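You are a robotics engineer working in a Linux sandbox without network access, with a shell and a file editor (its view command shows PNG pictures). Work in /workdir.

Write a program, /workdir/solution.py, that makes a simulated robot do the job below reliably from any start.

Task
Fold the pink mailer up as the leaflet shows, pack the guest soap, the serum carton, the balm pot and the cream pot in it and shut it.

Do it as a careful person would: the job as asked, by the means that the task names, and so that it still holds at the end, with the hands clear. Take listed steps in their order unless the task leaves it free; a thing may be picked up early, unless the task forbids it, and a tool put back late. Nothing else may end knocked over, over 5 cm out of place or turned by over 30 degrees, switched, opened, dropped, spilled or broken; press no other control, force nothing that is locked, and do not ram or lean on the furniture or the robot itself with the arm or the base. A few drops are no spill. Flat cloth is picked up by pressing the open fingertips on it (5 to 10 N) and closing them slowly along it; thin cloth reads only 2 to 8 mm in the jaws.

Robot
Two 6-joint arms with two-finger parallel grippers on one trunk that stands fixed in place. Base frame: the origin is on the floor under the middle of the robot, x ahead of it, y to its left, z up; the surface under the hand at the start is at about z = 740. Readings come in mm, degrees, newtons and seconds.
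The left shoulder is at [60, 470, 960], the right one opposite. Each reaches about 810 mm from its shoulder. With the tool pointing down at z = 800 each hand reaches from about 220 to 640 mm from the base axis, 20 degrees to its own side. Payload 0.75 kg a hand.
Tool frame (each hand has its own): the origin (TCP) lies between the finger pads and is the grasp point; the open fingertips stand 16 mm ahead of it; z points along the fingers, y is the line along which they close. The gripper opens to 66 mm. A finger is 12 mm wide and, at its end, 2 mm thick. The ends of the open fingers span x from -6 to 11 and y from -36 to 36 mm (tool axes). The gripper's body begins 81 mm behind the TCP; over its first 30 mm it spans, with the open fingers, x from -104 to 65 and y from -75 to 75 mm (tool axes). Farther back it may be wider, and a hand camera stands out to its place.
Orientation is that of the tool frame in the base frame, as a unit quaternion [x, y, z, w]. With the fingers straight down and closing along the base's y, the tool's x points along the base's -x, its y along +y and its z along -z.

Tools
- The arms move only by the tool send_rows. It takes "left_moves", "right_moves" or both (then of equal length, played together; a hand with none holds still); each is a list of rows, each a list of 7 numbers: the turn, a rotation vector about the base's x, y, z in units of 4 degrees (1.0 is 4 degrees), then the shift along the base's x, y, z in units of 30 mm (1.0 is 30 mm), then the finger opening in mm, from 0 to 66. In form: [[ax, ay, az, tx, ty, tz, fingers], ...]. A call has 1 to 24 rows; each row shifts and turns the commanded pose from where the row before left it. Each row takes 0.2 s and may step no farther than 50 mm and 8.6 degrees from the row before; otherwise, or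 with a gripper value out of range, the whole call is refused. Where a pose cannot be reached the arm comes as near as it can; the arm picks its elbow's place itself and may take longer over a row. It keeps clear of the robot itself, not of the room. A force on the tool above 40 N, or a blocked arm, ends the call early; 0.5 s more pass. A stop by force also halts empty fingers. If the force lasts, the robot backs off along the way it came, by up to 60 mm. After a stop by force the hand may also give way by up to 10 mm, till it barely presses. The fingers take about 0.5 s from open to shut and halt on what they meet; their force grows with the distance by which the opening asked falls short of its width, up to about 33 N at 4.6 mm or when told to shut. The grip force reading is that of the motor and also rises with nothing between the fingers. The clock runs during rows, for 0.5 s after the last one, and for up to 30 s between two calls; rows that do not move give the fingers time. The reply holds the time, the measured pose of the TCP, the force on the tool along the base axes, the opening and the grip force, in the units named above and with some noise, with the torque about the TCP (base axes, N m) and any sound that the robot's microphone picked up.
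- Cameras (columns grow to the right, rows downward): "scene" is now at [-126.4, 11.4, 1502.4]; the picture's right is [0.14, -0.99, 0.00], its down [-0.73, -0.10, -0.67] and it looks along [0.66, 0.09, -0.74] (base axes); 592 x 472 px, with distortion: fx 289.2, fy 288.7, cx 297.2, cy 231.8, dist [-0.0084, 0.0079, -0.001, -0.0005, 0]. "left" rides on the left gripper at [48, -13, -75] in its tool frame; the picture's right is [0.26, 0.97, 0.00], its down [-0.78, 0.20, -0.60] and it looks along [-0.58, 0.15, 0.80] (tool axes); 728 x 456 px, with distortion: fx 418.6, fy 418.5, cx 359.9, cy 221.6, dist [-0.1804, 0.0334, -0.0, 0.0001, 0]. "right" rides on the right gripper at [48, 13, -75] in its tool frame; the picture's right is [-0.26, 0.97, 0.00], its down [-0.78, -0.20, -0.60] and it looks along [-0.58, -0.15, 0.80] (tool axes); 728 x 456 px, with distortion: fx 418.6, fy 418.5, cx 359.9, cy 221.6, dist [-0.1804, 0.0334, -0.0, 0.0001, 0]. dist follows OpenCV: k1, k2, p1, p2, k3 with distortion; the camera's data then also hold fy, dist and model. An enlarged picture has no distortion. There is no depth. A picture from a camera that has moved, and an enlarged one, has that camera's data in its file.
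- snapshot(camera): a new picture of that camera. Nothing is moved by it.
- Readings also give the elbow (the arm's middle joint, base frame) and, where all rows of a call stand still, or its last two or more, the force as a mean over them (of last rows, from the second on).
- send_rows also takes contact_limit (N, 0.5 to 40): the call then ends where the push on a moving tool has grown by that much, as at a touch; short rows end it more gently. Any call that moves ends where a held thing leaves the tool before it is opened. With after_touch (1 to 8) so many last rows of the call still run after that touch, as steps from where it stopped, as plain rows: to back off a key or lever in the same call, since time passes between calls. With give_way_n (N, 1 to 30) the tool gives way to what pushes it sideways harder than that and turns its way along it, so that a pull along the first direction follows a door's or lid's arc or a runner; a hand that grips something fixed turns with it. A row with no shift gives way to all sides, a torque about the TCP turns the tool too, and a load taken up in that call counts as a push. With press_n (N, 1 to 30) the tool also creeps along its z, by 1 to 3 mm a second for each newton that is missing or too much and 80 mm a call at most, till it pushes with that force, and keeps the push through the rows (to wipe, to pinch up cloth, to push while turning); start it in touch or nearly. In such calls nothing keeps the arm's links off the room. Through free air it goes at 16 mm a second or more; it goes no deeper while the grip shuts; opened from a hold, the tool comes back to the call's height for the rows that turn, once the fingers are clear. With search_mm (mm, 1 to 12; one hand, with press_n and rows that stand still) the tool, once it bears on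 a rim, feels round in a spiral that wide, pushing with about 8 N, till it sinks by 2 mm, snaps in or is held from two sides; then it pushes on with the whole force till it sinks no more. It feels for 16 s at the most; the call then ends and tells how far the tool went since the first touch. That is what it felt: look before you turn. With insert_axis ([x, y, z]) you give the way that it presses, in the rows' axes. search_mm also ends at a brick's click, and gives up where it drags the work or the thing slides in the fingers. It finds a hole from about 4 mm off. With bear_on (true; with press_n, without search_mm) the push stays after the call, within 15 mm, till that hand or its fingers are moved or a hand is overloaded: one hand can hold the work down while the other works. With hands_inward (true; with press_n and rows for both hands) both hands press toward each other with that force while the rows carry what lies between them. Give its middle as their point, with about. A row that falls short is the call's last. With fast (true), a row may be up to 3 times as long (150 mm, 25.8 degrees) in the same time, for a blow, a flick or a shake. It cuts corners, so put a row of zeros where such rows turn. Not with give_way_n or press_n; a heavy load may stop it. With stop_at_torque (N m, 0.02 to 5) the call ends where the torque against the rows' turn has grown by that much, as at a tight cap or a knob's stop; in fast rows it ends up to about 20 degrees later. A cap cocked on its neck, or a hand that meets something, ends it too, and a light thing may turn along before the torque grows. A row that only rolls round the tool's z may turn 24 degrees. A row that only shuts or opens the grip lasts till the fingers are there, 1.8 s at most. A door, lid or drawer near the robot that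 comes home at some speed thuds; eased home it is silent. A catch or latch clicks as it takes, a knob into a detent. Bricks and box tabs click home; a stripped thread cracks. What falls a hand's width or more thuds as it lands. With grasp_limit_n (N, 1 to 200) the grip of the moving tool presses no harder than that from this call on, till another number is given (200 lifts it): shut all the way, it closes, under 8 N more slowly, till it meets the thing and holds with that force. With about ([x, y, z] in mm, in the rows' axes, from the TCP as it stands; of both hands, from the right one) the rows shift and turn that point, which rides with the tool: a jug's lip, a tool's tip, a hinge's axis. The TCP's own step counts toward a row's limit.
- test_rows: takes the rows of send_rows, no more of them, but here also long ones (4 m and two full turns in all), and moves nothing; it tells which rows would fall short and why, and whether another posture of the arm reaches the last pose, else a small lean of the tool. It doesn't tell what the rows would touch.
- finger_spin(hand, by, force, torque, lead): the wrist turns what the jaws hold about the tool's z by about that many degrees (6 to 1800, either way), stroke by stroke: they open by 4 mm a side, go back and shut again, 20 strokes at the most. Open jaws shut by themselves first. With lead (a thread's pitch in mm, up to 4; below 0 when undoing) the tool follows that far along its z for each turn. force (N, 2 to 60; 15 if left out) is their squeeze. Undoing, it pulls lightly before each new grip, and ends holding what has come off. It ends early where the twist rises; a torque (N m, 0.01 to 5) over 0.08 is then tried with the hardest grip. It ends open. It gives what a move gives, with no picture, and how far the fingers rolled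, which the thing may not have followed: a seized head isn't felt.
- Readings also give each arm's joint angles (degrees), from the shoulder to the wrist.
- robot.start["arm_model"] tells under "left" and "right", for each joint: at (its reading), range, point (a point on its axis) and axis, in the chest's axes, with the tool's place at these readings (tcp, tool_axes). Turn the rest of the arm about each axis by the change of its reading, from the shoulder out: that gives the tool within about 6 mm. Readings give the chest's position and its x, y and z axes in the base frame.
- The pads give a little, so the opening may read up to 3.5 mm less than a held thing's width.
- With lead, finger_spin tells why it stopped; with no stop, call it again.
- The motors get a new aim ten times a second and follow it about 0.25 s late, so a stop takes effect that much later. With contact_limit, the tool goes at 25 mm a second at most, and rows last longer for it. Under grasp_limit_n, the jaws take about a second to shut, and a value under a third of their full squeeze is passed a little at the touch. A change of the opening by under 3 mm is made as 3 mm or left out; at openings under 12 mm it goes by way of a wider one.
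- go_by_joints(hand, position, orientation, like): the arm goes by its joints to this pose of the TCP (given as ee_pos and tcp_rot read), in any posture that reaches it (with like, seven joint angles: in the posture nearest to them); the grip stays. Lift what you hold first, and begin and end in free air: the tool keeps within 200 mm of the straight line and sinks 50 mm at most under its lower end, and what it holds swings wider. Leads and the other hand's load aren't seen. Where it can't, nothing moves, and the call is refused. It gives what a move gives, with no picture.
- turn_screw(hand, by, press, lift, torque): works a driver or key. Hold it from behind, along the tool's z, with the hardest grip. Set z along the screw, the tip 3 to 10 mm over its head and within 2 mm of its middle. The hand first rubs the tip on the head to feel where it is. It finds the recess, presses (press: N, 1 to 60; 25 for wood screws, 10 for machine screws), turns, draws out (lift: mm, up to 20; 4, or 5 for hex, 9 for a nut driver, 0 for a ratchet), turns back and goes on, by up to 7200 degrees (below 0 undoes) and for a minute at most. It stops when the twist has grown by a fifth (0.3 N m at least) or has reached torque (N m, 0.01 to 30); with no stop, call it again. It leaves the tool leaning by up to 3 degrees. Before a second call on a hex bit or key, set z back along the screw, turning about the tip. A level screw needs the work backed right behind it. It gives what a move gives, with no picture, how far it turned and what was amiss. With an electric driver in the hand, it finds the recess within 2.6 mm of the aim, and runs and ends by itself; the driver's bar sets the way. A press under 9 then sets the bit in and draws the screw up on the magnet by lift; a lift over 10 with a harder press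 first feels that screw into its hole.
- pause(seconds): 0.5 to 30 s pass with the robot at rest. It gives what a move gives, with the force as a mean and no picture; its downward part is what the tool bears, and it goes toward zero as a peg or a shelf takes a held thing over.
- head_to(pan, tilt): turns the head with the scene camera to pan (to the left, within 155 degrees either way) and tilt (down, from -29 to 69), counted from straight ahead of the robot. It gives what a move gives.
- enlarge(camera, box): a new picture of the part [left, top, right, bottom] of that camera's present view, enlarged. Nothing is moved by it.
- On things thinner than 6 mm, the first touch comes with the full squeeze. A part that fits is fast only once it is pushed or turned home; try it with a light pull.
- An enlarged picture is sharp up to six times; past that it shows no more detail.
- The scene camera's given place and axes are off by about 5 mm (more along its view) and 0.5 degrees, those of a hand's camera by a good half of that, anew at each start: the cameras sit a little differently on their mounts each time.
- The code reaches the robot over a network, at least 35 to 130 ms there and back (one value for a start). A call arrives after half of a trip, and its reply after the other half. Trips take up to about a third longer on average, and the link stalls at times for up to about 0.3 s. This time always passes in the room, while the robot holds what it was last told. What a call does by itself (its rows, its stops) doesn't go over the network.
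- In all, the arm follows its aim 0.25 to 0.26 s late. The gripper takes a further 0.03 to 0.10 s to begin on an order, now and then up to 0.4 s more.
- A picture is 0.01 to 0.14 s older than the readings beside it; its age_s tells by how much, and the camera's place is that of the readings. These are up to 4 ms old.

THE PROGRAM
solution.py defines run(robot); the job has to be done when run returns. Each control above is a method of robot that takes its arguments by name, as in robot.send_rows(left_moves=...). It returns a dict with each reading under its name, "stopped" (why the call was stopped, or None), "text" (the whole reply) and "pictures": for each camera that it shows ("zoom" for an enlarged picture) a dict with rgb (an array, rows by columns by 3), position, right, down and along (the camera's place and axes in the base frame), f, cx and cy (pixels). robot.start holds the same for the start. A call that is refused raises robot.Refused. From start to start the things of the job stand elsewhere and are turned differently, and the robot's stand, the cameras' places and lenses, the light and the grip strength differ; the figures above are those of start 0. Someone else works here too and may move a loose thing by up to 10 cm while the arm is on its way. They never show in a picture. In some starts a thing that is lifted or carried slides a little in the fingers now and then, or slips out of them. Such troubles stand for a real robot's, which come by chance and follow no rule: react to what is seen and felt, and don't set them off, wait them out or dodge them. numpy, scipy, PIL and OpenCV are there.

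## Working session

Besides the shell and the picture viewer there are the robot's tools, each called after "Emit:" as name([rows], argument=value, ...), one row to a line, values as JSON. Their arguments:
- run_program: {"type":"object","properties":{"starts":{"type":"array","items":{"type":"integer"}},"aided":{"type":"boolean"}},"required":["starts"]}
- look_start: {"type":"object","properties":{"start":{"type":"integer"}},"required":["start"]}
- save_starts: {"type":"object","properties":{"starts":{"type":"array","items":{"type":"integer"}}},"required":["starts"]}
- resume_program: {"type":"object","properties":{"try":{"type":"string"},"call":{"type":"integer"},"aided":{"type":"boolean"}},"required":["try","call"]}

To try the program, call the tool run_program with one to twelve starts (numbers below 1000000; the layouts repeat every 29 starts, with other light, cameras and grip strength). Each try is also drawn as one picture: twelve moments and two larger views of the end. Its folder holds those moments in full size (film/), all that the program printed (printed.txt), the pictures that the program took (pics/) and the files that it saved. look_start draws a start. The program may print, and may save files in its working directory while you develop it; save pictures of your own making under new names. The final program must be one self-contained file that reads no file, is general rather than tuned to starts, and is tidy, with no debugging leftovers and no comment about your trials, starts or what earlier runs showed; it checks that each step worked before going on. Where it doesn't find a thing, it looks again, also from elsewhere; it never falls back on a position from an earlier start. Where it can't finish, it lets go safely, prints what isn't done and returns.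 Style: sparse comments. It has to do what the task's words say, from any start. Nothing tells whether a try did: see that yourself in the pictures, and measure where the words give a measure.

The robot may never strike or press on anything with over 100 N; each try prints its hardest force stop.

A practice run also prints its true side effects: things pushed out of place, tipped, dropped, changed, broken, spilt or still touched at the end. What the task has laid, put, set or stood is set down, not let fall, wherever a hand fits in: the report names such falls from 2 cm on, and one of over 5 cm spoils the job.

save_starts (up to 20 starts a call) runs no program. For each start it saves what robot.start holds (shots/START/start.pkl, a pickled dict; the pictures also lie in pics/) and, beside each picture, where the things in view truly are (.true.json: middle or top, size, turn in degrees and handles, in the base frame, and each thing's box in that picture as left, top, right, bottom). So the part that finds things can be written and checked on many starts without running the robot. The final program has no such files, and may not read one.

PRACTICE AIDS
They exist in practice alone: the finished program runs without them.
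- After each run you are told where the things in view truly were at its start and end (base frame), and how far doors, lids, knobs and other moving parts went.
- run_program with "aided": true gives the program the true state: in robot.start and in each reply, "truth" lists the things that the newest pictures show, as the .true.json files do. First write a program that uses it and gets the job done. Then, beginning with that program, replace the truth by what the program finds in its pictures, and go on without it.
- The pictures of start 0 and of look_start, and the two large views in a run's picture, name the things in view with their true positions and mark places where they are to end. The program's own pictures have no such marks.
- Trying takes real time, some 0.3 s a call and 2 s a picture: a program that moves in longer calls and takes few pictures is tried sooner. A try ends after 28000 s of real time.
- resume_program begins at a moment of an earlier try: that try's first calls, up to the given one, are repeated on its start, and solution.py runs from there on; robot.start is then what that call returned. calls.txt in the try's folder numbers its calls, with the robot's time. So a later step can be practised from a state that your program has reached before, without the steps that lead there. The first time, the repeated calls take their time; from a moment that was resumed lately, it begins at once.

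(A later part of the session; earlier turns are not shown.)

```bash
cd /workdir/dev && cat n_plan.py z_dev.py e2.py e3.py mk.sh l.sh dry.py
```

```text
    def prepare(self):
        """Brings the blank to where the hand cameras see it well, and calibrates arms and head on it."""
        for side in SIDE:
            self.body.home(side, PARK[side])
        self.eye = Eye(self.body)
        self.locate(wide=True)
        for _ in range(3):
            self.arrange(WORK, 25)
            self.body.swing(PARK)
            self.locate()
            before, place = self.place, calibrate(self.body, self.place)
            self.locate()
            if place is not None and np.abs(self.place - before).max() < 3 and self.eye.align(place):
                self.place = place
                return
        raise Failed('the arms cannot be calibrated')

    def insist(self, what, done, attempt, tries=3):
        for _ in range(tries):
            if done():
                return
            attempt()
        if not done():
            raise Failed(what)

    def expect(self, angles, *loose):
        self.angles.update(angles)
        self.locate(*angles, *loose)

    def away_from(self, target, within):
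        off = target - self.place
        return np.hypot(off[0], off[1]) > within or abs(off[2]) > within / 3

    def raise_walls(self):
        def flick_back():
            self.hold('tuck edge')
            self.flick('right', self.lifter('back', 97, 0, skew=.35), 157.5, 7, 1.8, (1, 3, 6, 10, 14, 19, 24, 29))
            self.expect({'back': 3}, 'lid')

        def flick_front():
            self.hold('front')
            self.flick('left', self.lifter('front', -22, 0), 57.8, 12, 4.8, (2, 4, 8, 12, 17, 23, 30))
            self.expect({'front': 8})

        def fold_front():
            self.hold('front')
            self.fold_front(163)
            self.expect({'front': 87, 'left front ear': -34, 'right front ear': -34})

        def fold_back():
            self.hold('back')
            self.fold_back(157)
            self.expect({'back': 85, 'lid': 1, 'left back ear': -22, 'right back ear': -22})

        self.arrange(WORK, 7)
        self.insist('the back wall does not lift', lambda: self.on('tuck', 0, 275)[0][2] > 8, flick_back, 5)
        self.insist('the front wall does not lift', lambda: self.angles['front'] > 5, flick_front, 5)
        self.insist('the front wall does not stand', lambda: self.angles['front'] > 70, fold_front, 1)
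        ck(self, 'front')
        self.insist('the back wall does not stand', lambda: self.angles['back'] > 70, fold_back, 1)
        ck(self, 'walls')

    def turn_ear_in(self, side, wall):
        ear = '%s %s ear' % (side, wall)

        def attempt():
            if wall == 'back':
                self.stand_wall(wall, 82)
            if wall == 'back' and self.angles[wall] > 85:
                self.hold('left')
                self.lay_back(82)
                self.expect({wall: 82})
            self.hold('left' if side == 'left' else 'right ears')
            self.fold_ear(side, wall, 163)
            self.expect({ear: 85, wall: 68})

        self.insist('the %s does not stay in' % ear, lambda: self.angles[ear] > 70, attempt)

    def stand_wall(self, wall, angle):
        for more in (0, 3):
            if self.angles[wall] < angle - 3:
                self.hold('right ears')
                self.stand(wall, angle + more)
                self.expect({wall: angle})
        if self.angles[wall] < angle - 10:
            raise Failed('the %s wall does not stand' % wall)

    def turn_ears_in(self):
        self.slide({'left': (-128, -5, tool((-10, -16), 135)), 'right': ON_RIGHT_SIDE}, SQUARE)
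        for side in SIDE:
            for wall in ('back', 'front'):
                self.turn_ear_in(side, wall)
        for wall in ('front', 'back'):
            self.stand_wall(wall, 89)
        ck(self, 'ears')

    def build_side(self, side):
        outer, top, inner = (side + ' ' + part for part in ('outer', 'top', 'inner'))
        ears = [side + ' front ear', side + ' back ear']

        def flick():
            self.hold(side)
            self.flick(side, self.lifter(inner, 0, 90), 56.2, 12, 3, (2, 4, 8, 12, 17, 23, 30, 38, 46, 54))
            self.expect({inner: 11}, outer)

        def raise_outer():
            self.hold(side)
            self.raise_side(side)
            self.expect({outer: 44}, inner, *ears)

        self.insist('the %s side does not lift' % side, lambda: self.on(inner, -SIDE[side] * 214.4, 0)[0][2] > 8, flick, 5)
        self.insist('the %s side does not stand' % side, lambda: self.angles[outer] > 30, raise_outer, 2)
        ck(self, side + '_raised')
        self.shift(OTHER[side], ROLL[side])
        self.roll_side(side)
        ck(self, side + '_rolled')
        self.lock_side(side)
        self.angles.update(dict.fromkeys(ears, 90.0))
        self.expect(dict.fromkeys([outer, top, inner], 90.0), 'front', 'back')
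        self.angles.update(dict.fromkeys([outer, top, inner] + ears, 90.0))
        self.fixed.update([outer, top, inner] + ears)

    def build_sides(self):
        self.build_side('left')
        ck(self, 'left')
        self.shift('right', ACROSS)
        ck(self, 'across')
        self.build_side('right')
        ck(self, 'sides')

    def turn_wing_in(self, side):
        def attempt():
            self.hold('right' if side == 'right' else 'left wing')
            self.fold_wing(side)
            self.expect({side + ' wing': 95}, 'lid')

        self.insist('the %s wing does not stay in' % side, lambda: self.angles[side + ' wing'] > 86, attempt)

    def turn_wings_in(self):
        self.shift('left', PACK)
        for side in ('right', 'left'):
            self.turn_wing_in(side)
        self.let_go()
        self.locate('left wing', 'right wing', 'lid')
        ck(self, 'wings')


import pickle, os, glob
np.set_printoptions(precision=1, suppress=True, linewidth=200)
_out=open('out.txt','a')
def note(*a): print(*a,file=_out,flush=True)
_call=Body.call; CALLS=[0]; LAST={}; WATCH=[]
def _logged(self,name,**k):
    r=_call(self,name,**k); CALLS[0]+=1; LAST['r']=r
    for l in r.get('text','').split('\n'):
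        if 'ound' in l or 'click' in l or 'stopped' in l: note(CALLS[0],'>>',l[:170])
    return r
Body.call=_logged
def thing(r,name):
    for t in r.get('truth') or []:
        if t['name']==name: return t
def short(n): return n[12:].replace('wall top','top').replace(' wall','').replace('lid wing','wing').replace(' flap','')
def tiny(n): return n.replace('left ','L').replace('right ','R').replace(' ear','E').replace('front','fr').replace('back','bk')
def true_angles(r): return {short(t['name']):t['now'] for t in r.get('truth') or [] if 'now' in t}
def true_place(r,angles=None):
    m=thing(r,'pink mailer')
    if not m: return None
    A=dict(angles or {}); T={short(t['name']):t for t in r['truth'] if 'now' in t}; A.update({n:t['now'] for n,t in T.items()})
    F=fold(A); P=[(0,0)]; Q=[m['centre'][:2]]
    for n,t in T.items():
        o=np.array(PANELS[n][3]); c=vec(*(o.min(0)+o.max(0))/2,1.4); P.append((F[n][0]@c+F[n][1])[:2]); Q.append(t['centre'][:2])
    P,Q=np.array(P),np.array(Q)
    if len(P)<4: return vec(*m['centre'][:2],m['yaw'])
    return least_squares(lambda x:(x[:2]+P@rz(x[2])[:2,:2].T-Q).ravel(),vec(*m['centre'][:2],m['yaw']),loss='cauchy',f_scale=.6).x
def hands(job):
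    M=rz(job.place[2])
    return ' '.join(f"{s[0]}:m{(a.miss()@M).round().astype(int)}F{(a.felt@M).round().astype(int)}g{a.gap:.0f}" for s,a in job.body.arms.items() if a.pose()[0][2]<TABLE+75 or np.abs(a.goal.force).max()>0)
def keep(im,tag): os.makedirs('v',exist_ok=True); cv2.imwrite(f'v/{CALLS[0]:03d}_{tag.replace(" ","_")}.png',im)
def overlay(F):
    im=F.view.rgb[:,:,::-1].copy(); _,_,uv,n,off,sh,la=F.probe(F.x,2)
    for p,s,l in zip(uv,sh,la): cv2.circle(im,tuple(int(v) for v in p*8),7,(0,200,0) if s else (0,0,255) if l else (0,255,255),-1,cv2.LINE_AA,3)
    return im
_locate=Job.locate
def _loc(self,*loose,**k):
    import sys,time
    who=sys._getframe(1).f_code.co_name; before=dict(place=self.place.copy(),angles=dict(self.angles),fixed=set(self.fixed),loose=loose,R=self.eye.whole.R,t=self.eye.whole.t); t0=time.process_time()
    try: _locate(self,*loose,**k)
    except Failed: note(CALLS[0],who,'LOST',true_angles(LAST['r']),true_place(LAST['r'])); raise
    if k.get('wide'): return
    r=LAST['r']; T=true_angles(r); p=true_place(r,self.angles); F=self.fit; sh,la=F.tally(F.x); sp=dict(zip(FLAPS,F.spread[10:]))
    txt=[f"{tiny(n)}={a:.0f}"+(f"/{T[n]:.0f}" if n in T else '')+(f"~{sp[n]:.0f}" if sp[n]>2.5 else '') for n,a in self.angles.items() if n in loose or (n in T and abs(T[n]-a)>4) or abs(a-before['angles'][n])>5]
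    note(CALLS[0],who,self.place.round().astype(int),'' if p is None else f"e{(self.place-p).round(1)}",f"{sh.sum()}-{la.sum()}",*txt,hands(self))
    keep(overlay(F),who); pickle.dump({**before,'picture':{k:v for k,v in r['pictures']['zoom'].items() if k!='rgb'},'truth':T,'true_place':p,'found':(self.place,self.angles)},open(f'v/{CALLS[0]:03d}.pkl','wb'))
Job.locate=_loc
def _watch(self,tag):
    import sys
    who=sys._getframe(1).f_code.co_name
    if who not in WATCH and 'all' not in WATCH: return note('  ',who,tag,hands(self))
    v=self.eye.view(corners(self.place,self.angles),20); T=true_angles(LAST['r'])
    note('  ',CALLS[0],who,tag,*[f"{tiny(n)}={a:.0f}" for n,a in T.items() if abs(a-self.angles[n])>3],hands(self)); keep(v.rgb[:,:,::-1],who+'_'+tag)
Job.watch=_watch
def ck(job,tag):
    d=dict(arms={s:{**a.__dict__,'goal':a.goal.__dict__,'trail':[]} for s,a in job.body.arms.items()},calls=CALLS[0],whole=job.eye.whole.__dict__,job={k:v for k,v in job.__dict__.items() if k not in('body','eye','fit')})
    pickle.dump(d,open(f'ck_{tag}.pkl','wb')); note('==',tag,'call',CALLS[0],'t',job.body.reply.get('time'))
def rejob(robot,run,tag):
    d=pickle.load(open(glob.glob(f'/workdir/runs/{run}*/ck_{tag}.pkl')[0],'rb'))
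    body=Body.__new__(Body); body.robot=robot; body.reply=robot.start; body.arms={}
    for s,v in d['arms'].items():
        a=Arm.__new__(Arm); a.__dict__.update(v); a.goal=Pose(**v['goal']); body.arms[s]=a
    CALLS[0]=d['calls']; job=Job(body); job.__dict__.update(d['job']); job.eye=Eye.__new__(Eye); job.eye.body=body
    job.eye.whole=View.__new__(View); job.eye.whole.__dict__.update(d['whole']); return job
def items(job,tag):
    v=job.eye.view(corners(job.place,{**job.angles,'lid':90}),10); r=LAST['r']; M,O=frame(true_place(r,job.angles) if thing(r,'pink mailer') else job.place); keep(v.rgb[:,:,::-1],tag)
    note('   ',*[f"{n[:5]}{((vec(*t['centre'])-O)@M).round().astype(int).tolist()}y{wrap(t['yaw']-job.place[2],180):.0f}t{t['tilt']}" for n in ITEMS for t in [thing(r,n)] if t])
def run(robot):
    job=Job(Body(robot)); job.prepare(); ck(job,'cal')
    WATCH.extend(['roll_side','lock_side'])
    try: job.raise_walls(); job.turn_ears_in(); job.build_sides(); job.turn_wings_in()
    except Failed as e: note('FAILED',e)
def run(robot):
    job=rejob(robot,'069_start0','walls'); WATCH.append('all')
    job.slide({'left': (-128, -5, tool((-10, -16), 135)), 'right': ON_RIGHT_SIDE}, SQUARE); job.hold('left'); ck(job,'held')
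    sw=job.sweep
    def sweep(side,arc,firm=0):
        if not firm: return sw(side,arc)
        for i in range(0,len(arc),3):
            sw(side,arc[i:i+3]); job.watch('a%d'%i); note(job.body.arms[side].q)
    job.sweep=sweep
    job.fold_ear('left','back',163); job.expect({'left back ear':85,'back':70})
#!/bin/bash
cd /workdir/dev; cat [a-y]_*.py z_dev.py $1 > ../solution.py; python3 -m py_compile ../solution.py
#!/bin/bash
# l.sh RUN "starts" [from-pattern] [to-pattern]
for s in $2; do echo "-- $s"; sed -n "/${3:-.}/,/${4:-^zzz}/p" /workdir/runs/$1_start$s/out.txt | sed "s/  */ /g; s/\[ /[/g; s/\. / /g; s/ *\]/]/g; ${S:-}" | cut -c1-${W:-190}; done
# offline: plays the plan with an ideal robot; reports low margins by step.  python3 dry.py 'job.raise_walls();...' [limit]
from opt import *
import sys, traceback
S={}; J=[]; FR=[]; LIM=float(sys.argv[2]) if len(sys.argv)>2 else 8
def stack(): 
    f=sys._getframe(); n=[]
    while f: n.append(f.f_code.co_name); f=f.f_back
    return n
CONTACT={'flick','sweep','scoop','bear','slide','drag','roll_side','lock_side','fold_wing','crease_tuck','close_lid','back_up','fold_ear','stand','put','take'}
def play(self,tracks,**o):
    st=stack(); job=J[0]; who=[n for n in st if n in Job.__dict__ and n not in('sweep','insist','expect')]
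    free=bool({'swing','enter','travel'}&set(st)) and 'slide' not in st or who[0] in('turn_ears_in','build_sides')
    for i in range(max(len(t) for t in tracks.values())):
        for s,t in tracks.items(): a=self.arms[s]; g=t[min(i,len(t)-1)]; a.row(g); a.q=a.target.copy(); a.gap=g.gap; job.angles.update(getattr(g,'fold',{}))
        holder=job.grip[0] if job.grip else None; FR.append((job.grip,who[0],{s:a.goal for s,a in self.arms.items()},job.place.copy(),dict(job.angles)))
        for k,v in clear({s:a.goal for s,a in self.arms.items()},job.place,job.angles,[h+':'+n for n in PANELS for h in 'lr' if not free or holder and h==holder[0]],0).items():
            if (who[0] in('slide','shift')) and '/' in k: continue
            if (k=='hands' or k[0] in [s[0] for s in tracks]) and (k not in S or v<S[k][0]): S[k]=(v,who[0])
def report(self,*a,**k):
    who=[n for n in stack() if n in Job.__dict__ or n[:4] in('flic','fold','atte','rais')]
    low=sorted((v,k,w) for k,(v,w) in S.items() if v<LIM)[:6]
    if low: print('/'.join(w for w in who[:3] if w not in('expect','insist')),self.grip,'|',*[f'{k}={v:.0f}@{w}' for v,k,w in low])
    S.clear()
Body.play=play; Arm.learn=Body.settle=lambda *a,**k:None; Job.locate=report; Job.watch=lambda *a:None; Body.call=lambda *a,**k:{}; Arm.miss=lambda s:np.zeros(3)
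_lf,_ag=Job.lifter,Job.against
def lf(self,panel,*a,**k):
    at=_lf(self,panel,*a,**k)
    def f(angle,*a,**k):
        p=at(angle,*a,**k)
        if 'lift' in k: p.fold={panel:angle}
        return p
    return f
def ag(self,panel,x,y,R,force,*a,**k):
    p=_ag(self,panel,x,y,R,force,*a,**k)
    if force>0: p.fold={n:v for n,v in k.items() if n in PANELS}
    return p
Job.lifter,Job.against=lf,ag
body=Body.__new__(Body); body.arms={}; body.reply={'text':''}; body.heard=0
for s in SIDE:
    a=Arm.__new__(Arm); a.side=s; a.offset,a.base,a.mount=np.zeros(6),np.zeros(3),np.zeros(6); a.q=ik(s,PARK[s].p,PARK[s].R); a.gap=66; a.read_pose=(PARK[s].p,PARK[s].R); a.resync(); body.arms[s]=a
job=Job(body); job.place=WORK.copy(); J.append(job); Job.recover=lambda s:traceback.print_exc(limit=-3)
try: exec(sys.argv[1])
except Failed as e: print('FAILED',e,[f'{f.name}:{f.lineno}' for f in traceback.extract_tb(e.__traceback__)][1:])
report(job)
import pickle; pickle.dump([(g,w,{s:p.__dict__ for s,p in P.items()},pl,A) for g,w,P,pl,A in FR],open('/workdir/tmp/frames.pkl','wb'))
```

```bash
cd /workdir/dev && cat c_model.py d_vis.py
```

```text
# ---------------------------------------------------------------- the mailer
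# Its frame: origin under the middle of the base, x along it to the right, y to the back.

CARD = 2.8


def mirrored(half):
    return half + [(-x, y) for x, y in half[::-1]]


def panels():
    """name: (parent, a point of the crease, the way out from it, outline), all in the flat blank."""
    ear = [(90, 60.1), (138.8, 60.1), (142.5, 63.8), (142.5, 96.6), (117.7, 110.5), (90, 112.2)]
    found = {
        'base': (None, (0, 0), (0, 1), mirrored([(93.3, -56.5), (93.3, 56.5)])),
        'front': ('base', (0, -56.5), (0, -1),
                  mirrored([(90, -56.5), (90, -114.3), (11, -114.3), (9.5, -108.8), (5.5, -104.8), (.1, -103.3)])),
        'back': ('base', (0, 56.5), (0, 1), mirrored([(90, 56.5), (90, 114.7)])),
        'lid': ('back', (0, 114.7), (0, 1), mirrored([(82.3, 114.7), (82.3, 223.9)])),
        'tuck': ('lid', (0, 223.9), (0, 1),
                 mirrored([(77.4, 223.9), (77.4, 254), (75.7, 262.3), (70.6, 269.7), (64, 274), (55.5, 275.8)]))}
    for side, k in SIDE.items():
        for name, parent, crease, outline in (
                ('front ear', 'front', 90, [(x, -y) for x, y in ear]),
                ('back ear', 'back', 90, ear),
                ('outer', 'base', 93.3, [(93.3, -57.8), (151.4, -57.8), (151.4, 57.8), (93.3, 57.8)]),
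                ('top', side + ' outer', 151.4, [(151.4, -53.9), (158.2, -53.6), (158.2, 53.6), (151.4, 53.9)]),
                ('inner', side + ' top', 158.2, [(158.2, -53.6), (214.4, -50.6), (214.4, 50.6), (158.2, 53.6)]),
                ('wing', 'lid', 82.3, [(82.3, 117.8), (90.2, 119), (98.5, 122.9), (107, 129.5), (115, 138.4),
                                       (123, 149.7), (131, 163.5), (131, 200.1), (82.3, 217.2)])):
            found[side + ' ' + name] = (parent, (-k * crease, 0), (-k, 0), [(-k * x, y) for x, y in outline])
    return found


PANELS = panels()


def fold(angles):
    """For each panel, the turn and shift that take it from the flat blank to its place."""
    frames = {}
    for name, (parent, crease, out, _) in PANELS.items():
        if parent is None:
            frames[name] = (np.eye(3), np.zeros(3))
            continue
        R0, t0 = frames[parent]
        R, c = rv(angles.get(name, 0) * vec(out[1], -out[0], 0)), vec(*crease, CARD / 2)
        frames[name] = (R0 @ R, t0 + R0 @ (c - R @ c))
    return frames


def frame(place):
    return rz(place[2]), vec(place[0], place[1], TABLE)


def tool(lean, camera):
    """Tool axes. lean: degrees by which the hand leans toward x and y; camera: bearing of the camera's side."""
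    z = -rv(vec(-lean[1], lean[0], 0)) @ UP
    return aim(z, np.cross(z, vec(cosd(camera), sind(camera), 0)))


def tip_pose(place, p, R, gap=0.0, finger=0, force=(0, 0, 0)):
    """The pose that puts a fingertip (-1, 1: by the tool's y; 0: between them) at p of the mailer's frame."""
    M, origin = frame(place)
    return Pose(origin + M @ (vec(*p) - R @ vec(0, finger * (gap / 2 + .5), 16.5)), M @ R, gap, M @ vec(*force))


# ---------------------------------------------------------------- seeing

NAMES = list(PANELS)
FLAPS = NAMES[1:]


def panel_edges():
    """Points along the panels' edges in the flat blank, their outward normals, their panels and which are creases."""
    found = []
    for i, (name, (parent, crease, out, outline)) in enumerate(PANELS.items()):
        outline = np.array(outline, float)
        hinges = [(c, o) for other, (p, c, o, _) in PANELS.items() if p and name in (p, other)]
        for a, b in zip(outline, np.roll(outline, -1, 0)):
            bent = any(abs((a - c) @ o) + abs((b - c) @ o) < .5 for c, o in hinges)
            n = unit(b - a)[::-1] * (1, -1)
            n *= np.sign(n @ (a + b - 2 * outline.mean(0)))
            count = int(np.linalg.norm(b - a) // (8 if bent else 4.5))
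            found += [(*(a + (b - a) * (k + .5) / count), CARD / 2, *n, 0, i, bent) for k in range(count)]
    found = np.array(found)
    return found[:, :3], found[:, 3:6], found[:, 6].astype(int), found[:, 7] > 0


def panel_masks():
    masks = np.zeros((len(NAMES), 512, 512), np.uint8)
    for mask, (_, _, _, outline) in zip(masks, PANELS.values()):
        cv2.fillPoly(mask, [np.round((np.array(outline) + 224) * 8).astype(np.int32)], 1, shift=3)
    return masks > 0


EDGE, NORMAL, OWNER, BENT = panel_edges()
MASKS = panel_masks()


def sample(image, uv):
    u = uv.reshape(len(uv), -1, 2).astype(np.float32)
    got = cv2.remap(image, u[..., 0], u[..., 1], cv2.INTER_LINEAR, borderMode=cv2.BORDER_CONSTANT)
    return got.reshape(uv.shape[:-1] + image.shape[2:])


def tone(rgb):
    """About 1 on the pink card, -1 on the blue mat and 0 on cut edges and on grey, dark, green or yellow things."""
    r, g, b = np.moveaxis(cv2.GaussianBlur(rgb.astype(np.float32), (0, 0), .7), 2, 0)
    p, yellow = (r - g) / (r + g + b + 30), (g - b) / (r + g + b + 30)
    card, mat = p[(p > .02) & (b > g) & (r > .85 * b) & (r > 120)], p[(b - r > .25 * b) & (g > r) & (b > g) & (b > 100)]
    high = np.percentile(card, 35) if len(card) > 200 else .06
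    low = np.percentile(mat, 60) if len(mat) > 200 else -.07
    lit = np.clip((r / np.percentile(r, 92) - .36) / .14, 0, 1)
    return (np.clip((2 * p - high - low) / (high - low), -1, 1.3 * lit) * np.clip(2 - yellow / .02, 0, 1)).astype(np.float32)


class View:
    """A picture with its lens and the pose of its camera."""

    def __init__(self, picture):
        self.rgb = np.asarray(picture['rgb'])
        self.tone = tone(self.rgb)
        self.size = vec(*self.rgb.shape[1::-1])
        self.focal = vec(picture['f'], picture.get('fy', picture['f']))
        self.centre = vec(picture['cx'], picture['cy'])
        self.dist = None if picture.get('dist') is None else np.array(picture['dist'], float)
        self.t = vec(*picture['position'])
        self.R = Rotation.from_matrix(np.stack([picture[k] for k in ('right', 'down', 'along')], 1)).as_matrix()

    def project(self, P, moved=np.zeros(6)):
        """moved: a further turn of the camera about its own axes, and a shift."""
        V = (P - self.t - moved[3:]) @ self.R @ rv(moved[:3])
        xy = V[..., :2] / np.maximum(V[..., 2:], 5)
        if self.dist is not None:
            k1, k2, p1, p2, k3 = self.dist
            x, y = xy[..., 0], xy[..., 1]
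            r = np.minimum(x * x + y * y, 2.5)
            s = 1 + r * (k1 + r * (k2 + r * k3))
            xy = np.stack([x * s + 2 * p1 * x * y + p2 * (r + 2 * x * x),
                           y * s + p1 * (r + 2 * y * y) + 2 * p2 * x * y], -1)
        return self.centre + self.focal * xy

    def ground(self, uv, z):
        """The point at this height that a pixel shows."""
        K = vec((self.focal[0], 0, self.centre[0]), (0, self.focal[1], self.centre[1]), (0, 0, 1))
        ray = self.R @ np.r_[cv2.undistortPoints(vec([uv]), K, self.dist)[0, 0], 1]
        return self.t + ray * (z - self.t[2]) / ray[2]

    def scale(self, P):
        """Pixels to a millimetre at P."""
        return self.focal[0] / ((P - self.t) @ self.R[:, 2])

    def box(self, points, margin):
        """The part of the picture that shows the points and so many millimetres round them."""
        uv = self.project(points)
        low, high = uv.min(0), uv.max(0)
        half = np.clip(((high - low + 2 * margin * self.scale(points.mean(0))) / self.size).max(), 1 / 6, 1) * self.size / 2
        low = np.clip((low + high) / 2 - half, 0, self.size - 2 * half)
        return [*low, *(low + 2 * half)]


class Fit:
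    """Matches the mailer's cut edges to a picture.

    Its state: a correction of the camera (6), the mailer's place (3), its backward tilt and the flaps' angles."""

    def __init__(self, view, place, angles):
        self.view = view
        self.guess = np.r_[np.zeros(6), place, 0, [angles[name] for name in FLAPS]]
        self.x = self.guess.copy()
        self.scale = view.scale(frame(place)[1])
        self.width = max(2.5, 3.2 * self.scale)

    def frames(self, x):
        M, origin = frame(x[6:9])
        origin, M = origin + M @ (np.eye(3) - rx(-x[9])) @ vec(0, 56.5 * np.sign(x[9]), 0), M @ rx(-x[9])
        R, t = map(np.array, zip(*fold(dict(zip(FLAPS, x[10:]))).values()))
        return M @ R, origin + t @ M.T

    def edges(self, x):
        """The edge points that should show: their flat places, panels, pixels, normals and which lie before card."""
        R, t = self.frames(x)
        eye = self.view.t + x[3:6]
        P, N = np.einsum('nij,nj->ni', R[OWNER], EDGE) + t[OWNER], np.einsum('nij,nj->ni', R[OWNER], NORMAL)
        ray = (eye - P) / np.linalg.norm(eye - P, axis=1)[:, None]
        cut, face = (ray * N).sum(1), (ray * R[OWNER, :, 2]).sum(1)
        start, way = (P + 3.5 * N - t[:, None]) @ R, ray @ R
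        far = (CARD / 2 - start[..., 2]) / np.where(np.abs(way[..., 2]) < 1e-3, 1e-3, way[..., 2])
        cell = np.clip(start[..., :2] + far[..., None] * way[..., :2] + 224.5, 0, 511).astype(int)
        hit = MASKS[np.arange(len(NAMES))[:, None], cell[..., 1], cell[..., 0]] & (np.arange(len(NAMES))[:, None] != OWNER)
        backed = hit.any(0)
        flat = EDGE + np.outer(np.sign(face) * (cut < 0), CARD / 2 * UP) + .4 * NORMAL
        cut = (cut > .4) & ~BENT
        P = np.einsum('nij,nj->ni', R[OWNER], flat) + t[OWNER]
        uv = self.view.project(P, x[:6])
        along = self.view.project(P + np.cross(R[OWNER, :, 2], N), x[:6]) - uv
        n = along[:, ::-1] * (1, -1) / (np.linalg.norm(along, axis=1)[:, None] + 1e-9)
        n *= np.sign(((self.view.project(P + N, x[:6]) - uv) * n).sum(1))[:, None]
        keep = ~(hit & (far > -4)).any(0) & (~backed | cut) & np.all((uv > 3) & (uv < self.view.size - 4), 1)
        return flat[keep], OWNER[keep], uv[keep], n[keep], backed[keep], cut[keep]

    def probe(self, x, reach):
        """For each edge point: how far off along its normal the picture has the edge, and whether it shows or lacks it."""
        flat, owner, uv, n, backed, cut = self.edges(x)
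        if not len(uv):
            return flat, owner, uv, n, np.zeros(0), np.zeros(0, bool), np.zeros(0, bool)
        w, half = int(round(2 * self.width)), int(np.ceil(2 * reach * self.scale))
        s = np.arange(-half - 2 * w, half + 2 * w + 1) / 2
        v = sample(self.view.tone, uv[:, None] + s[:, None] * n[:, None])
        inner, middle, outer = v[:, :-2 * w], v[:, w:-w], v[:, 2 * w:]
        soft = cv2.blur(v, (w + 1 | 1, 1))
        step = (soft[:, w // 2:-2 * w + w // 2] - soft[:, w + w // 2:-w + w // 2]) * (outer < -.55) * ((inner > .3) | cut[:, None] & (inner > -.3))
        valley = 2.5 * (np.minimum(inner, outer) - middle) * (np.minimum(inner, outer) > .5) * cut[:, None]
        response, s = np.maximum(step, valley), s[w:-w]
        best = (response * (np.abs(s) <= half / 2) * (1 - .3 * np.abs(s) / half)).argmax(1)
        peak = response[np.arange(len(uv)), best]
        weight = np.maximum(response - .6 * peak[:, None], 0) * (np.abs(s - s[best, None]) <= w / 2)
        shown = peak > .6
        near = v[:, half + w:half + 3 * w + 1]
        lacking = ~shown & ((near.min(1) > .5) | (near.max(1) < -.55))
        return flat, owner, uv, n, (weight * s).sum(1) / (weight.sum(1) + 1e-9), shown, lacking

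    def tally(self, x, reach=2):
        """How many edge points of each panel the picture shows, and how many it lacks."""
        _, owner, _, _, _, shown, lacking = self.probe(x, reach)
        return np.bincount(owner[shown], minlength=len(NAMES)), np.bincount(owner[lacking], minlength=len(NAMES))

    def score(self, x, reach=2):
        shown, lacking = self.tally(x, reach)
        return shown.sum() - lacking.sum()

    def refine(self, spread, reaches):
        """Least squares, from coarse to fine; spread is how far each part of the state may be off the guess."""
        free = np.flatnonzero(spread)
        self.info = np.diag(1 / spread[free] ** 2)
        for reach in reaches:
            flat, owner, uv, n, off, shown, _ = self.probe(self.x, reach)
            if shown.sum() < 12:
                break
            flat, owner, uv, n, off = flat[shown], owner[shown], uv[shown], n[shown], off[shown] / self.scale

            def moved(x):
                R, t = self.frames(x)
                P = np.einsum('nij,nj->ni', R[owner], flat) + t[owner]
                return ((self.view.project(P, x[:6]) - uv) * n).sum(1) / self.scale

            J = np.stack([moved(self.x + .1 * np.eye(len(self.x))[i]) / .1 for i in free], 1)
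            noise, change = max(1, reach / 3), np.zeros(len(free))
            for tolerance in (reach, reach / 2, reach / 4, reach / 4):
                weight = 1 / (1 + ((off - J @ change) / max(tolerance, .6)) ** 2) ** 2 / noise ** 2
                self.info = J.T @ (weight[:, None] * J) + np.diag(1 / spread[free] ** 2)
                change = np.linalg.solve(self.info, J.T @ (weight * off) + (self.guess - self.x)[free] / spread[free] ** 2)
            self.x[free] += change
        self.spread = np.zeros(len(self.x))
        self.spread[free] = np.sqrt(np.diag(np.linalg.inv(self.info)))

    def scan(self, name):
        """Tries a flap at all angles; tells whether another one suits the picture clearly better."""
        i = 10 + FLAPS.index(name)
        trials = np.tile(self.x, (100, 1))
        trials[:, i] = np.linspace(-50, 150, 100) if name not in ('back', 'lid') else self.x[i] + np.linspace(-60, 60, 100)
        scores = np.array([self.score(x, 3) for x in trials]) - np.abs(trials[:, i] - self.x[i]) / 12
        if scores.max() < self.score(self.x, 3) + 4:
            return False
        self.x[i] = self.guess[i] = trials[scores.argmax(), i]
        return True

    def search(self, turn, span):
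        """Looks for the silhouette within span millimetres and turn degrees of the guess."""
        cell, half = 4, int(span + 380) // 4
        grid = cell * np.stack(np.meshgrid(*[np.arange(-half, half + 1.)] * 2), -1) + self.x[6:8]
        ground = sample(self.view.tone, self.view.project(np.dstack([grid, np.full(grid.shape[:2], TABLE)])))
        ground = np.sign(ground) * np.clip(2 * np.abs(ground) - .7, 0, 1)
        found = []
        for yaw in self.x[8] + np.arange(-turn, turn + 1, 3):
            shape = np.zeros((191, 191), np.float32)
            for R, t, name in zip(*self.frames(np.r_[self.x[:8], yaw, self.x[9:]]), NAMES):
                ray = np.c_[PANELS[name][3], np.full(len(PANELS[name][3]), CARD)] @ R.T + t - self.view.t
                shadow = self.view.t[:2] + ray[:, :2] * (TABLE - self.view.t[2]) / ray[:, 2:]
                cv2.fillPoly(shape, [np.round(((shadow - self.x[6:8]) / cell + 95) * 8).astype(np.int32)], 1, shift=3)
            ring = cv2.dilate(shape, np.ones((9, 9), np.uint8)) - shape
            _, best, _, at = cv2.minMaxLoc(cv2.matchTemplate(ground, shape - ring, cv2.TM_CCORR))
            found.append((best, *(self.x[6:8] + cell * (vec(*at) + 95 - half)), yaw))
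        self.x[6:9] = self.guess[6:9] = max(found)[1:]

    def follow(self, doubt, tilt):
        """Fits place and angles, starting from what was expected; tells whether the mailer is there."""
        spread = np.r_[np.zeros(6), 15, 15, 6, tilt, [doubt[name] for name in FLAPS]]
        self.refine(spread, (12, 8, 5, 3, 2))
        untried = {name for name in FLAPS if doubt[name]}
        for _ in range(4):
            shown, lacking = self.tally(self.x)
            wrong = [name for name, s, l in zip(NAMES, shown, lacking) if l >= 4 and l > .5 * s]
            wrong += [PANELS[name][0] for name in wrong]
            if shown.sum() < lacking.sum():
                break
            for name in [name for name in FLAPS if name in wrong and name in untried]:
                untried.remove(name)
                if self.scan(name):
                    break
            else:
                break
            self.refine(spread, (5, 3, 2))
        shown, lacking = self.tally(self.x)
        return shown.sum() >= 25 and shown.sum() > 3 * lacking.sum()


def corners(place, angles):
    M, origin = frame(place)
    return origin + np.vstack([np.c_[PANELS[name][3], np.zeros(len(PANELS[name][3]))] @ R.T + t
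                               for name, (R, t) in fold(angles).items()]) @ M.T


class Eye:
    """The scene camera. The head stays where it is put, so that one correction of its pose serves throughout."""

    def __init__(self, body):
        self.body = body
        body.call('head_to', pan=0, tilt=52)
        self.whole = View(body.look('scene'))

    def view(self, points, margin):
        view = View(self.body.look('scene', self.whole.box(points, margin)))
        view.R, view.t = self.whole.R, self.whole.t
        return view

    def align(self, place):
        """Corrects the pose by the flat blank, whose place is known; tells whether it was seen there."""
        fit = Fit(self.view(corners(place, {}), 45), place, dict.fromkeys(FLAPS, 0))
        fit.search(3, 32)
        fit.x[3:5] = place[:2] - fit.x[6:8]
        fit.x[6:9] = fit.guess[6:9] = place
        fit.refine(np.r_[.6, .6, .6, 7, 7, 7, np.zeros(20)], (14, 10, 6, 4, 2, 2))
        shown, lacking = fit.tally(fit.x)
        if shown.sum() < 100 or lacking.sum() > .15 * shown.sum():
            return False
        self.whole.R, self.whole.t = self.whole.R @ rv(fit.x[:3]), self.whole.t + fit.x[3:6]
        return True


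def camera_over_blank(view, place):
    """The camera's pose in the frame of the flat blank and the weight of that finding; None if it isn't seen."""
    fit = Fit(view, place, dict.fromkeys(FLAPS, 0))
    fit.search(12, 90)
    fit.refine(np.r_[5, 5, 5, 30, 30, 30, np.zeros(20)], (16, 12, 8, 5, 3, 2, 2))
    shown, lacking = fit.tally(fit.x)
    if shown.sum() < 80 or lacking.sum() > .3 * shown.sum():
        return None
    M, origin = frame(fit.x[6:9])
    axes = np.eye(6)
    axes[3:, 3:] = M
    return (view.t + fit.x[3:6] - origin) @ M, M.T @ view.R @ rv(fit.x[:3]), axes.T @ fit.info @ axes
```

```bash
cd /workdir/dev && cat e_cal.py f_items.py opt.py sub.py mont.py; ls ../runs | tail -30 | tr '\n' ' '
```

```text
# ---------------------------------------------------------------- calibration

def hand_camera(side, q, given, offset, base, mount):
    """True pose of a hand's camera from its given pose."""
    (p0, R0), (p1, R1) = fk(side, q), fk(side, q + offset)
    turn = R1 @ R0.T
    return p1 + base + turn @ (given[0] - p0) + R1 @ mount[:3], turn @ given[1] @ rv(mount[3:])


def fit_arms(shots, guess):
    """Both arms' joint offsets, base shifts and camera mounts, and the blank's place, from views of the blank."""
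    spread = np.tile(vec(1.5, .3, .4, 3, 1.5, 3, 4, 4, 1.2, 3, 3, 3, .3, .3, .3), 2)
    floor = np.diag(vec(.06, .06, .06, .35, .35, .35) ** 2)
    weights = [np.linalg.cholesky(np.linalg.inv(.25 * np.linalg.inv(shot[3][2]) + floor)).T for shot in shots]

    def errors(x):
        return {side: np.split(part, (6, 9)) for side, part in zip(SIDE, (x[:15], x[15:30]))}

    def misfit(x):
        (M, origin), out = frame(x[30:]), [x[:30] / spread]
        for (side, q, given, (t, R, _)), weight in zip(shots, weights):
            tc, Rc = hand_camera(side, q, given, *errors(x)[side])
            out.append(weight @ np.r_[logr(R.T @ M.T @ Rc), (tc - origin) @ M - t])
        return np.concatenate(out)

    x = np.r_[np.zeros(30), guess]
    for loss in ('soft_l1', 'cauchy'):
        x = least_squares(misfit, x, loss=loss, f_scale=2.5).x
    return errors(x), x[30:], np.sqrt(np.mean(misfit(x)[30:].reshape(-1, 6) ** 2, 1))


HAND_POINTS = np.array([[0, 35, 16], [0, -35, 16], [-110, 22, -90], [-110, -22, -90], [-85, 0, -135], [66, 13, -85],
                        [66, -13, -85], [20, 75, -75], [-20, 75, -75], [20, -75, -75], [-20, -75, -75],
                        [0, 30, -200], [0, -30, -200]], float)
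PARK = {s: Pose(vec(330, 450 * k, 1060), DOWN, 66) for s, k in SIDE.items()}


def survey_poses(side, place):
    """Varied postures whose camera shows the blank."""
    M, origin, k = rz(place[2]), vec(place[0], place[1], TABLE), SIDE[side]
    eye, sight = vec(49, -13 * k, -75), unit([-.45, .13 * k, .9])
    rng, found = np.random.default_rng(0), []
    for _ in range(6000):
        R = rz(rng.uniform(-180, 180)) @ ry(rng.uniform(0, 55)) @ rz(rng.uniform(-180, 180)) @ DOWN
        if (R @ sight)[2] > -.7:
            continue
        p = origin + M @ vec(0, 35, 0) - R @ (sight * rng.uniform(280, 350) + eye)
        q, B = ik(side, p, R), p + HAND_POINTS @ R.T
        if q is None or slack(q) < 12 or q[4] < 25 or abs(q[3]) > 70 or abs(q[5]) > 130 or B[:, 2].min() < 860:
            continue
        if np.any((B[:, 0] < 220) & (B[:, 2] < 900)) or np.any((B[:, 0] > 430) & (B[:, 1] > 20) & (B[:, 2] < 1050)):
            continue
        found.append((q, Pose(p, R, 66)))
        if len(found) == 150:
            break
    Q = np.array([q for q, _ in found]) * vec(1, 1, 1, 1.5, 1.5, .7)
    chosen = [int(np.linalg.norm(Q - Q.mean(0), axis=1).argmin())]
    while len(chosen) < min(7, len(found)):
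        chosen.append(int(np.linalg.norm(Q[:, None] - Q[chosen], axis=2).min(1).argmax()))
    return [found[i][1] for i in sorted(chosen, key=lambda i: Q[i, 5] * k)]


def calibrate(body, place):
    """Finds both arms' errors and the blank's true place from the hand cameras; None if the views disagree."""
    shots = []
    for side, arm in body.arms.items():
        for pose in survey_poses(side, place):
            body.swing({side: pose})
            view = View(body.look(side))
            found = camera_over_blank(view, place)
            if found:
                shots.append((side, arm.q.copy(), (view.t, view.R), found))
        body.swing({side: PARK[side]})
    if len({shot[0] for shot in shots}) < 2:
        return None
    errors, place, misfit = fit_arms(shots, place)
    note('cal', misfit, *[np.concatenate(e) for e in errors.values()])
    if any(sum(shot[0] == side and m < 2.5 for shot, m in zip(shots, misfit)) < 5 for side in SIDE):
        return None
    for side, arm in body.arms.items():
        arm.offset, arm.base, arm.mount = errors[side]
        arm.goal = Pose(*arm.pose(arm.target), 66)
    return place


# ---------------------------------------------------------------- the things to pack

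BOARD = TABLE + 8
# name: length, width, height, depth of its coloured part, hue
ITEMS = {'guest soap': (58, 38, 20, 20, 33), 'serum carton': (62, 22, 22, 22, 173),
         'balm pot': (40, 40, 18, 8, 55), 'cream pot': (38, 38, 22, 9, 270)}


def footprint(name, place):
    length, width = ITEMS[name][:2]
    if length > width:
        rim = vec((1, 1), (1, -1), (-1, -1), (-1, 1))
    else:
        rim = np.c_[cosd(np.arange(0, 360, 15)), sind(np.arange(0, 360, 15))]
    return place[:2] + rim * (length / 2, width / 2) @ rz(place[2])[:2, :2].T


def likeness(rgb, hue):
    """1 on a thing's colour, about 0 on glare and in the dark, -1 elsewhere."""
    rgb = cv2.GaussianBlur(rgb.astype(np.float32), (0, 0), .8) / 255
    high, low = rgb.max(2), rgb.min(2)
    grey = rgb[(high - low < .28 * high) & (high > .15) & (high < .6)]
    if len(grey) > 500:
        rgb /= np.median(grey / grey.mean(1)[:, None], 0)
    h, s, v = np.moveaxis(cv2.cvtColor(rgb, cv2.COLOR_RGB2HSV), 2, 0)
    match = np.clip((15 + 4 * (hue > 100) - np.abs(wrap(h - hue))) / 6, 0, 1) * np.clip((s - .12) / .12, 0, 1) * (v > .2)
    dark, glare = np.clip((.36 - v) / .08, 0, 1), np.clip((v - .7) / .1, 0, 1) * np.clip((.25 - s) / .1, 0, 1)
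    return (match - (1 - match) * (1 - dark - 1.3 * glare)).astype(np.float32)


def find_item(view, name, floor, near=None):
    """x, y and yaw of a thing that stands at this height, and how well its outline fits; None if it isn't seen."""
    length, width, height, depth, hue = ITEMS[name]
    like = likeness(view.rgb, hue)
    sums = {k: np.pad(np.cumsum(image, 1), ((0, 0), (1, 0))) for k, image in ((1, like), (-1, np.maximum(like - .3, 0)))}

    def inside(place, image, grown=0):
        rim = footprint(name, place)
        rim += grown * (rim - place[:2]) / np.linalg.norm(rim - place[:2], axis=1)[:, None]
        uv = view.project(np.vstack([np.c_[rim, np.full(len(rim), floor + height - d)] for d in (0, depth)]))
        a = cv2.convexHull(uv.astype(np.float32))[:, 0]
        b, rows = np.roll(a, -1, 0), np.arange(len(like))[:, None]
        crossing = (a[:, 1] <= rows) != (b[:, 1] <= rows)
        x = a[:, 0] + (rows - a[:, 1]) * (b - a)[:, 0] / np.where(crossing, (b - a)[:, 1], 1)
        x = np.clip(x + .5, 0, like.shape[1])[crossing].astype(np.float32).reshape(-1, 2)
        if not len(x):
            return 0, 1
        ends = sample(image, np.dstack([np.sort(x, 1), np.broadcast_to(rows, crossing.shape)[crossing].reshape(-1, 2)]))
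        return (ends[:, 1] - ends[:, 0]).sum(), cv2.contourArea(a)

    found = []
    count, _, stats, centres = cv2.connectedComponentsWithStats(
        cv2.morphologyEx((like > .5).astype(np.uint8), cv2.MORPH_CLOSE, np.ones((3, 3))))
    for i in 1 + np.argsort(-stats[1:, 4])[:6]:
        P = view.ground(centres[i], floor + height - depth / 3)
        if not 150 < P[0] < 660 or not -340 < P[1] < 620 or near is not None and np.linalg.norm(P[:2] - near[:2]) > 45 \
                or stats[i, 4] < .1 * length * width * view.scale(P) ** 2:
            continue
        moves = np.vstack([np.zeros(3), np.eye(3), -np.eye(3)]) * (1, 1, 2 * (length > width))
        place = max((vec(*P[:2], a) for a in range(0, 180, 12)), key=lambda p: inside(p, sums[1])[0])
        for step in (6, 6, 6, 3, 3, 3, 3, 1.5, 1.5, 1.5, 1.5, .7, .7, .7, .7, .3, .3, .3):
            place = max(place + step * moves, key=lambda p: inside(p, sums[1])[0])
        (score, area), spill = inside(place, sums[1]), inside(place, sums[-1], 9)[0] - inside(place, sums[-1], 2)[0]
        found.append((place, (score - spill) / area))
    return max((f for f in found if f[1] > .15), key=lambda f: f[1], default=None)
# offline: fast clearance of hands against panels, each other, plate, table, reach
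from off import *
from scipy.optimize import differential_evolution
def _edges(o):
    h=cv2.convexHull(np.array(o,np.float32))[:,0].astype(float); d=np.roll(h,-1,0)-h; n=np.c_[d[:,1],-d[:,0]]; n/=np.linalg.norm(n,axis=1)[:,None]
    if ((h.mean(0)-h[0])@n[0])>0: n=-n
    return n,(n*h).sum(1)
EDG={n:_edges(p[3]) for n,p in PANELS.items()}
_HP={}
def hp(side,gap):
    k=(side,round(gap/2)*2)
    if k not in _HP:
        d=handpts(side,k[1]); F=d.pop('finger'); d={n:(v if n!='motor' else v[::3]) for n,v in d.items()}
        d['f+']=F[F[:,1]>=0]; d['f-']=F[F[:,1]<=0]
        _HP[k]=(np.vstack(list(d.values())),np.concatenate([[n]*len(v) for n,v in d.items()]))
    return _HP[k]
def boxes(side,gap):
    c=-13*SIDE[side]; g=gap/2
    return np.array([[-20,20,-75,75,-97,-73],[-32,32,-35,35,-215,-97],[-110,-62,-22,22,-133,-87],[-62,-20,-15,15,-125,-100],[25,66,c-12,c+12,-98,-76],
      [-27,27,-g-26,g+26,-73,-35],[-19,19,-g-20,g+20,-35,-10],[-11,11,-g-11,g+11,-10,16]],float)
def clear(poses,place,angles,skip=(),fm=6):
    """dict of margins (mm); skip: panels that fingers may touch"""
    M,O=frame(place); F=fold(angles); out={}; W={}
    for s,p in poses.items():
        P,L=hp(s,p.gap); P=p.p+P@p.R.T; q=ik(s,p.p,p.R); w=np.linalg.norm(p.p-HAND*p.R[:,2]-shoulder(s))
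        out[s[0]+'W']=(604-w)*.7
        if q is not None:
            out[s[0]+'slack']=slack(q); out[s[0]+'q5']=abs(q[4])*1.2
            _,_,J,A=chain(s,q); E,Wr=J[2],J[3]; a=unit(np.cross(A[3],UP)); b=np.cross(A[3],a)
            u=np.arange(0,360,60.)[:,None]; fo=(Wr+(E-Wr)*np.linspace(0,1,16)[:,None,None]+28*(cosd(u)*a+sind(u)*b)).reshape(-1,3)
            P=np.vstack([P,fo]); L=np.r_[L,['fore']*len(fo)]
        W[s]=P; fin=(L=='f+')|(L=='f-')
        out[s[0]+'plate']=np.maximum(P[:,0]-170,P[:,2]-850).min()*.8; out[s[0]+'table']=P[~fin,2].min()-TABLE
        Q=(P-O)@M
        for n,(R,t) in F.items():
            V=(Q-t)@R; d=np.maximum(np.abs(V[:,2]-1.4)-1.4,(V[:,:2]@EDG[n][0].T-EDG[n][1]).max(1))
            flat=np.abs(R[2,2])>.995 and (R@vec(*PANELS[n][3][0],0)+t)[2]<8
            if n in skip or s[0]+':'+n in skip or flat: d=np.where(fin,99,d)
            else: d=d+fm*fin
            i=d.argmin(); out[f'{s[0]}.{L[i]}/{n}']=d[i]
    if len(W)==2:
        d=[]
        for s in W:
            o=poses[OTHER[s]]; V=(W[s]-o.p)@o.R; B=boxes(OTHER[s],o.gap)
            d.append(np.maximum(B[:,None,0::2]-V,V-B[:,None,1::2]).max(2).min())
        out['hands']=min(d)
    return out
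def worst(seq,place,n=6):
    S={}
    for i,(poses,angles,skip) in enumerate(seq):
        for k,v in clear(poses,place,angles,skip).items():
            if k not in S or v<S[k][0]: S[k]=(v,i)
    return sorted((v,k,i) for k,(v,i) in S.items())[:n]
def show(seq,place,n=7): return ' '.join(f'{k}={v:.0f}@{i}' for v,k,i in worst(seq,place,n))
_F=[None]
def _cost(x):
    f,place,pen=_F[0]
    try: w=worst(f(x),place,3)
    except Exception: return 99
    return -min(w[0][0],25)-.1*min(w[2][0],30)+(pen(x) if pen else 0)
def best(f,bounds,place,pen=None,it=25,pop=8,seed=0):
    import multiprocessing as mp
    _F[0]=(f,place,pen)
    with mp.Pool() as pool: r=differential_evolution(_cost,bounds,maxiter=it,popsize=pop,seed=seed,polish=False,workers=pool.map,updating='deferred',tol=0)
    print(r.x.round(0),show(f(r.x),place)); return r.x
def job_at(place,**angles):
    j=Job(None); j.place=vec(*place); j.angles.update({k.replace('_',' '):v for k,v in angles.items()}); return j
class _Stub(Body):
    """records the poses of a step, without a robot"""
    def __init__(self,goals):
        self.log=[]; self.arms={}; self.reply={'text':''}
        for s in SIDE:
            a=Arm.__new__(Arm); a.side=s; a.goal=goals.get(s,PARK[s]); a.offset=np.zeros(6); a.miss=lambda:np.zeros(3); self.arms[s]=a
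    def play(self,tracks,**o):
        for i in range(max(len(t) for t in tracks.values())):
            for s,t in tracks.items(): self.arms[s].goal=t[min(i,len(t)-1)]
            self.log.append({s:a.goal for s,a in self.arms.items()})
    def swing(self,g):
        for s,p in g.items(): self.arms[s].goal=p
    def settle(self,*a,**k): pass
def record(job,fn,side,every=3,**goals):
    job.body=_Stub(goals); job.locate=job.watch=lambda *a,**k:None; fn(); return [l[side] for l in job.body.log][::every]

def arm(seq,side,place):
    S={}
    for i,p in enumerate(seq):
        for k,v in clear({side:p},place,{},list(PANELS)).items():
            if '/' not in k and (k not in S or v<S[k][0]): S[k]=(v,i)
    return ' '.join(f'{k}={v:.0f}@{i}' for k,(v,i) in S.items())
BOX=dict(front=89,back=89,**{s+'_'+n:90 for s in SIDE for n in('front_ear','back_ear','outer','top','inner')})
def sub(f,*pairs):
    s=open('/workdir/dev/'+f).read()
    for a,b in zip(pairs[::2],pairs[1::2]):
        assert s.count(a)>=1,(f,a)
        s=s.replace(a,b)
    open('/workdir/dev/'+f,'w').write(s)
def between(f,a,b,new):
    s=open('/workdir/dev/'+f).read(); i=s.index(a); j=s.index(b,i) if b else len(s)
    open('/workdir/dev/'+f,'w').write(s[:i]+new+s[j:])
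import cv2, numpy as np, sys, glob, os
def mont(files,out,cols=3,w=592):
    ims=[]
    for f in files:
        im=cv2.imread(f); h=int(w*0.8)
        s=min(w/im.shape[1],h/im.shape[0]); im=cv2.resize(im,None,fx=s,fy=s,interpolation=cv2.INTER_AREA if s<1 else cv2.INTER_CUBIC)
        c=np.zeros((h,w,3),np.uint8); c[:im.shape[0],:im.shape[1]]=im[:h,:w]
        cv2.putText(c,os.path.basename(f)[:-4],(4,18),0,0.6,(0,0,255),2); ims.append(c)
    while len(ims)%cols: ims.append(np.zeros_like(ims[0]))
    cv2.imwrite(out,np.vstack([np.hstack(ims[i:i+cols]) for i in range(0,len(ims),cols)]))
if __name__=='__main__':
    d=sorted(glob.glob('/workdir/runs/%s*'%sys.argv[1]))[-1]
    cols=int(sys.argv[2]); w=int(sys.argv[3]); fs=[]
    for p in sys.argv[4:]: fs+=sorted(glob.glob(f'{d}/pics/{p}.png')+glob.glob(f'{d}/{p}.png'))
    print(len(fs)); mont(fs,'/workdir/tmp/m.png',cols,w)
057_start24 058_start24 059_start24 060_start24 061_start24 062_start24 063_start24 064_start24 065_start24 066_start0 066_start1 066_start10 066_start13 066_start26 067_start0 067_start1 067_start10 067_start13 067_start26 067_start8 068_start0 068_start1 068_start10 068_start20 068_start26 068_start5 069_start0 069_start26 069_start5 070_start0 
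```

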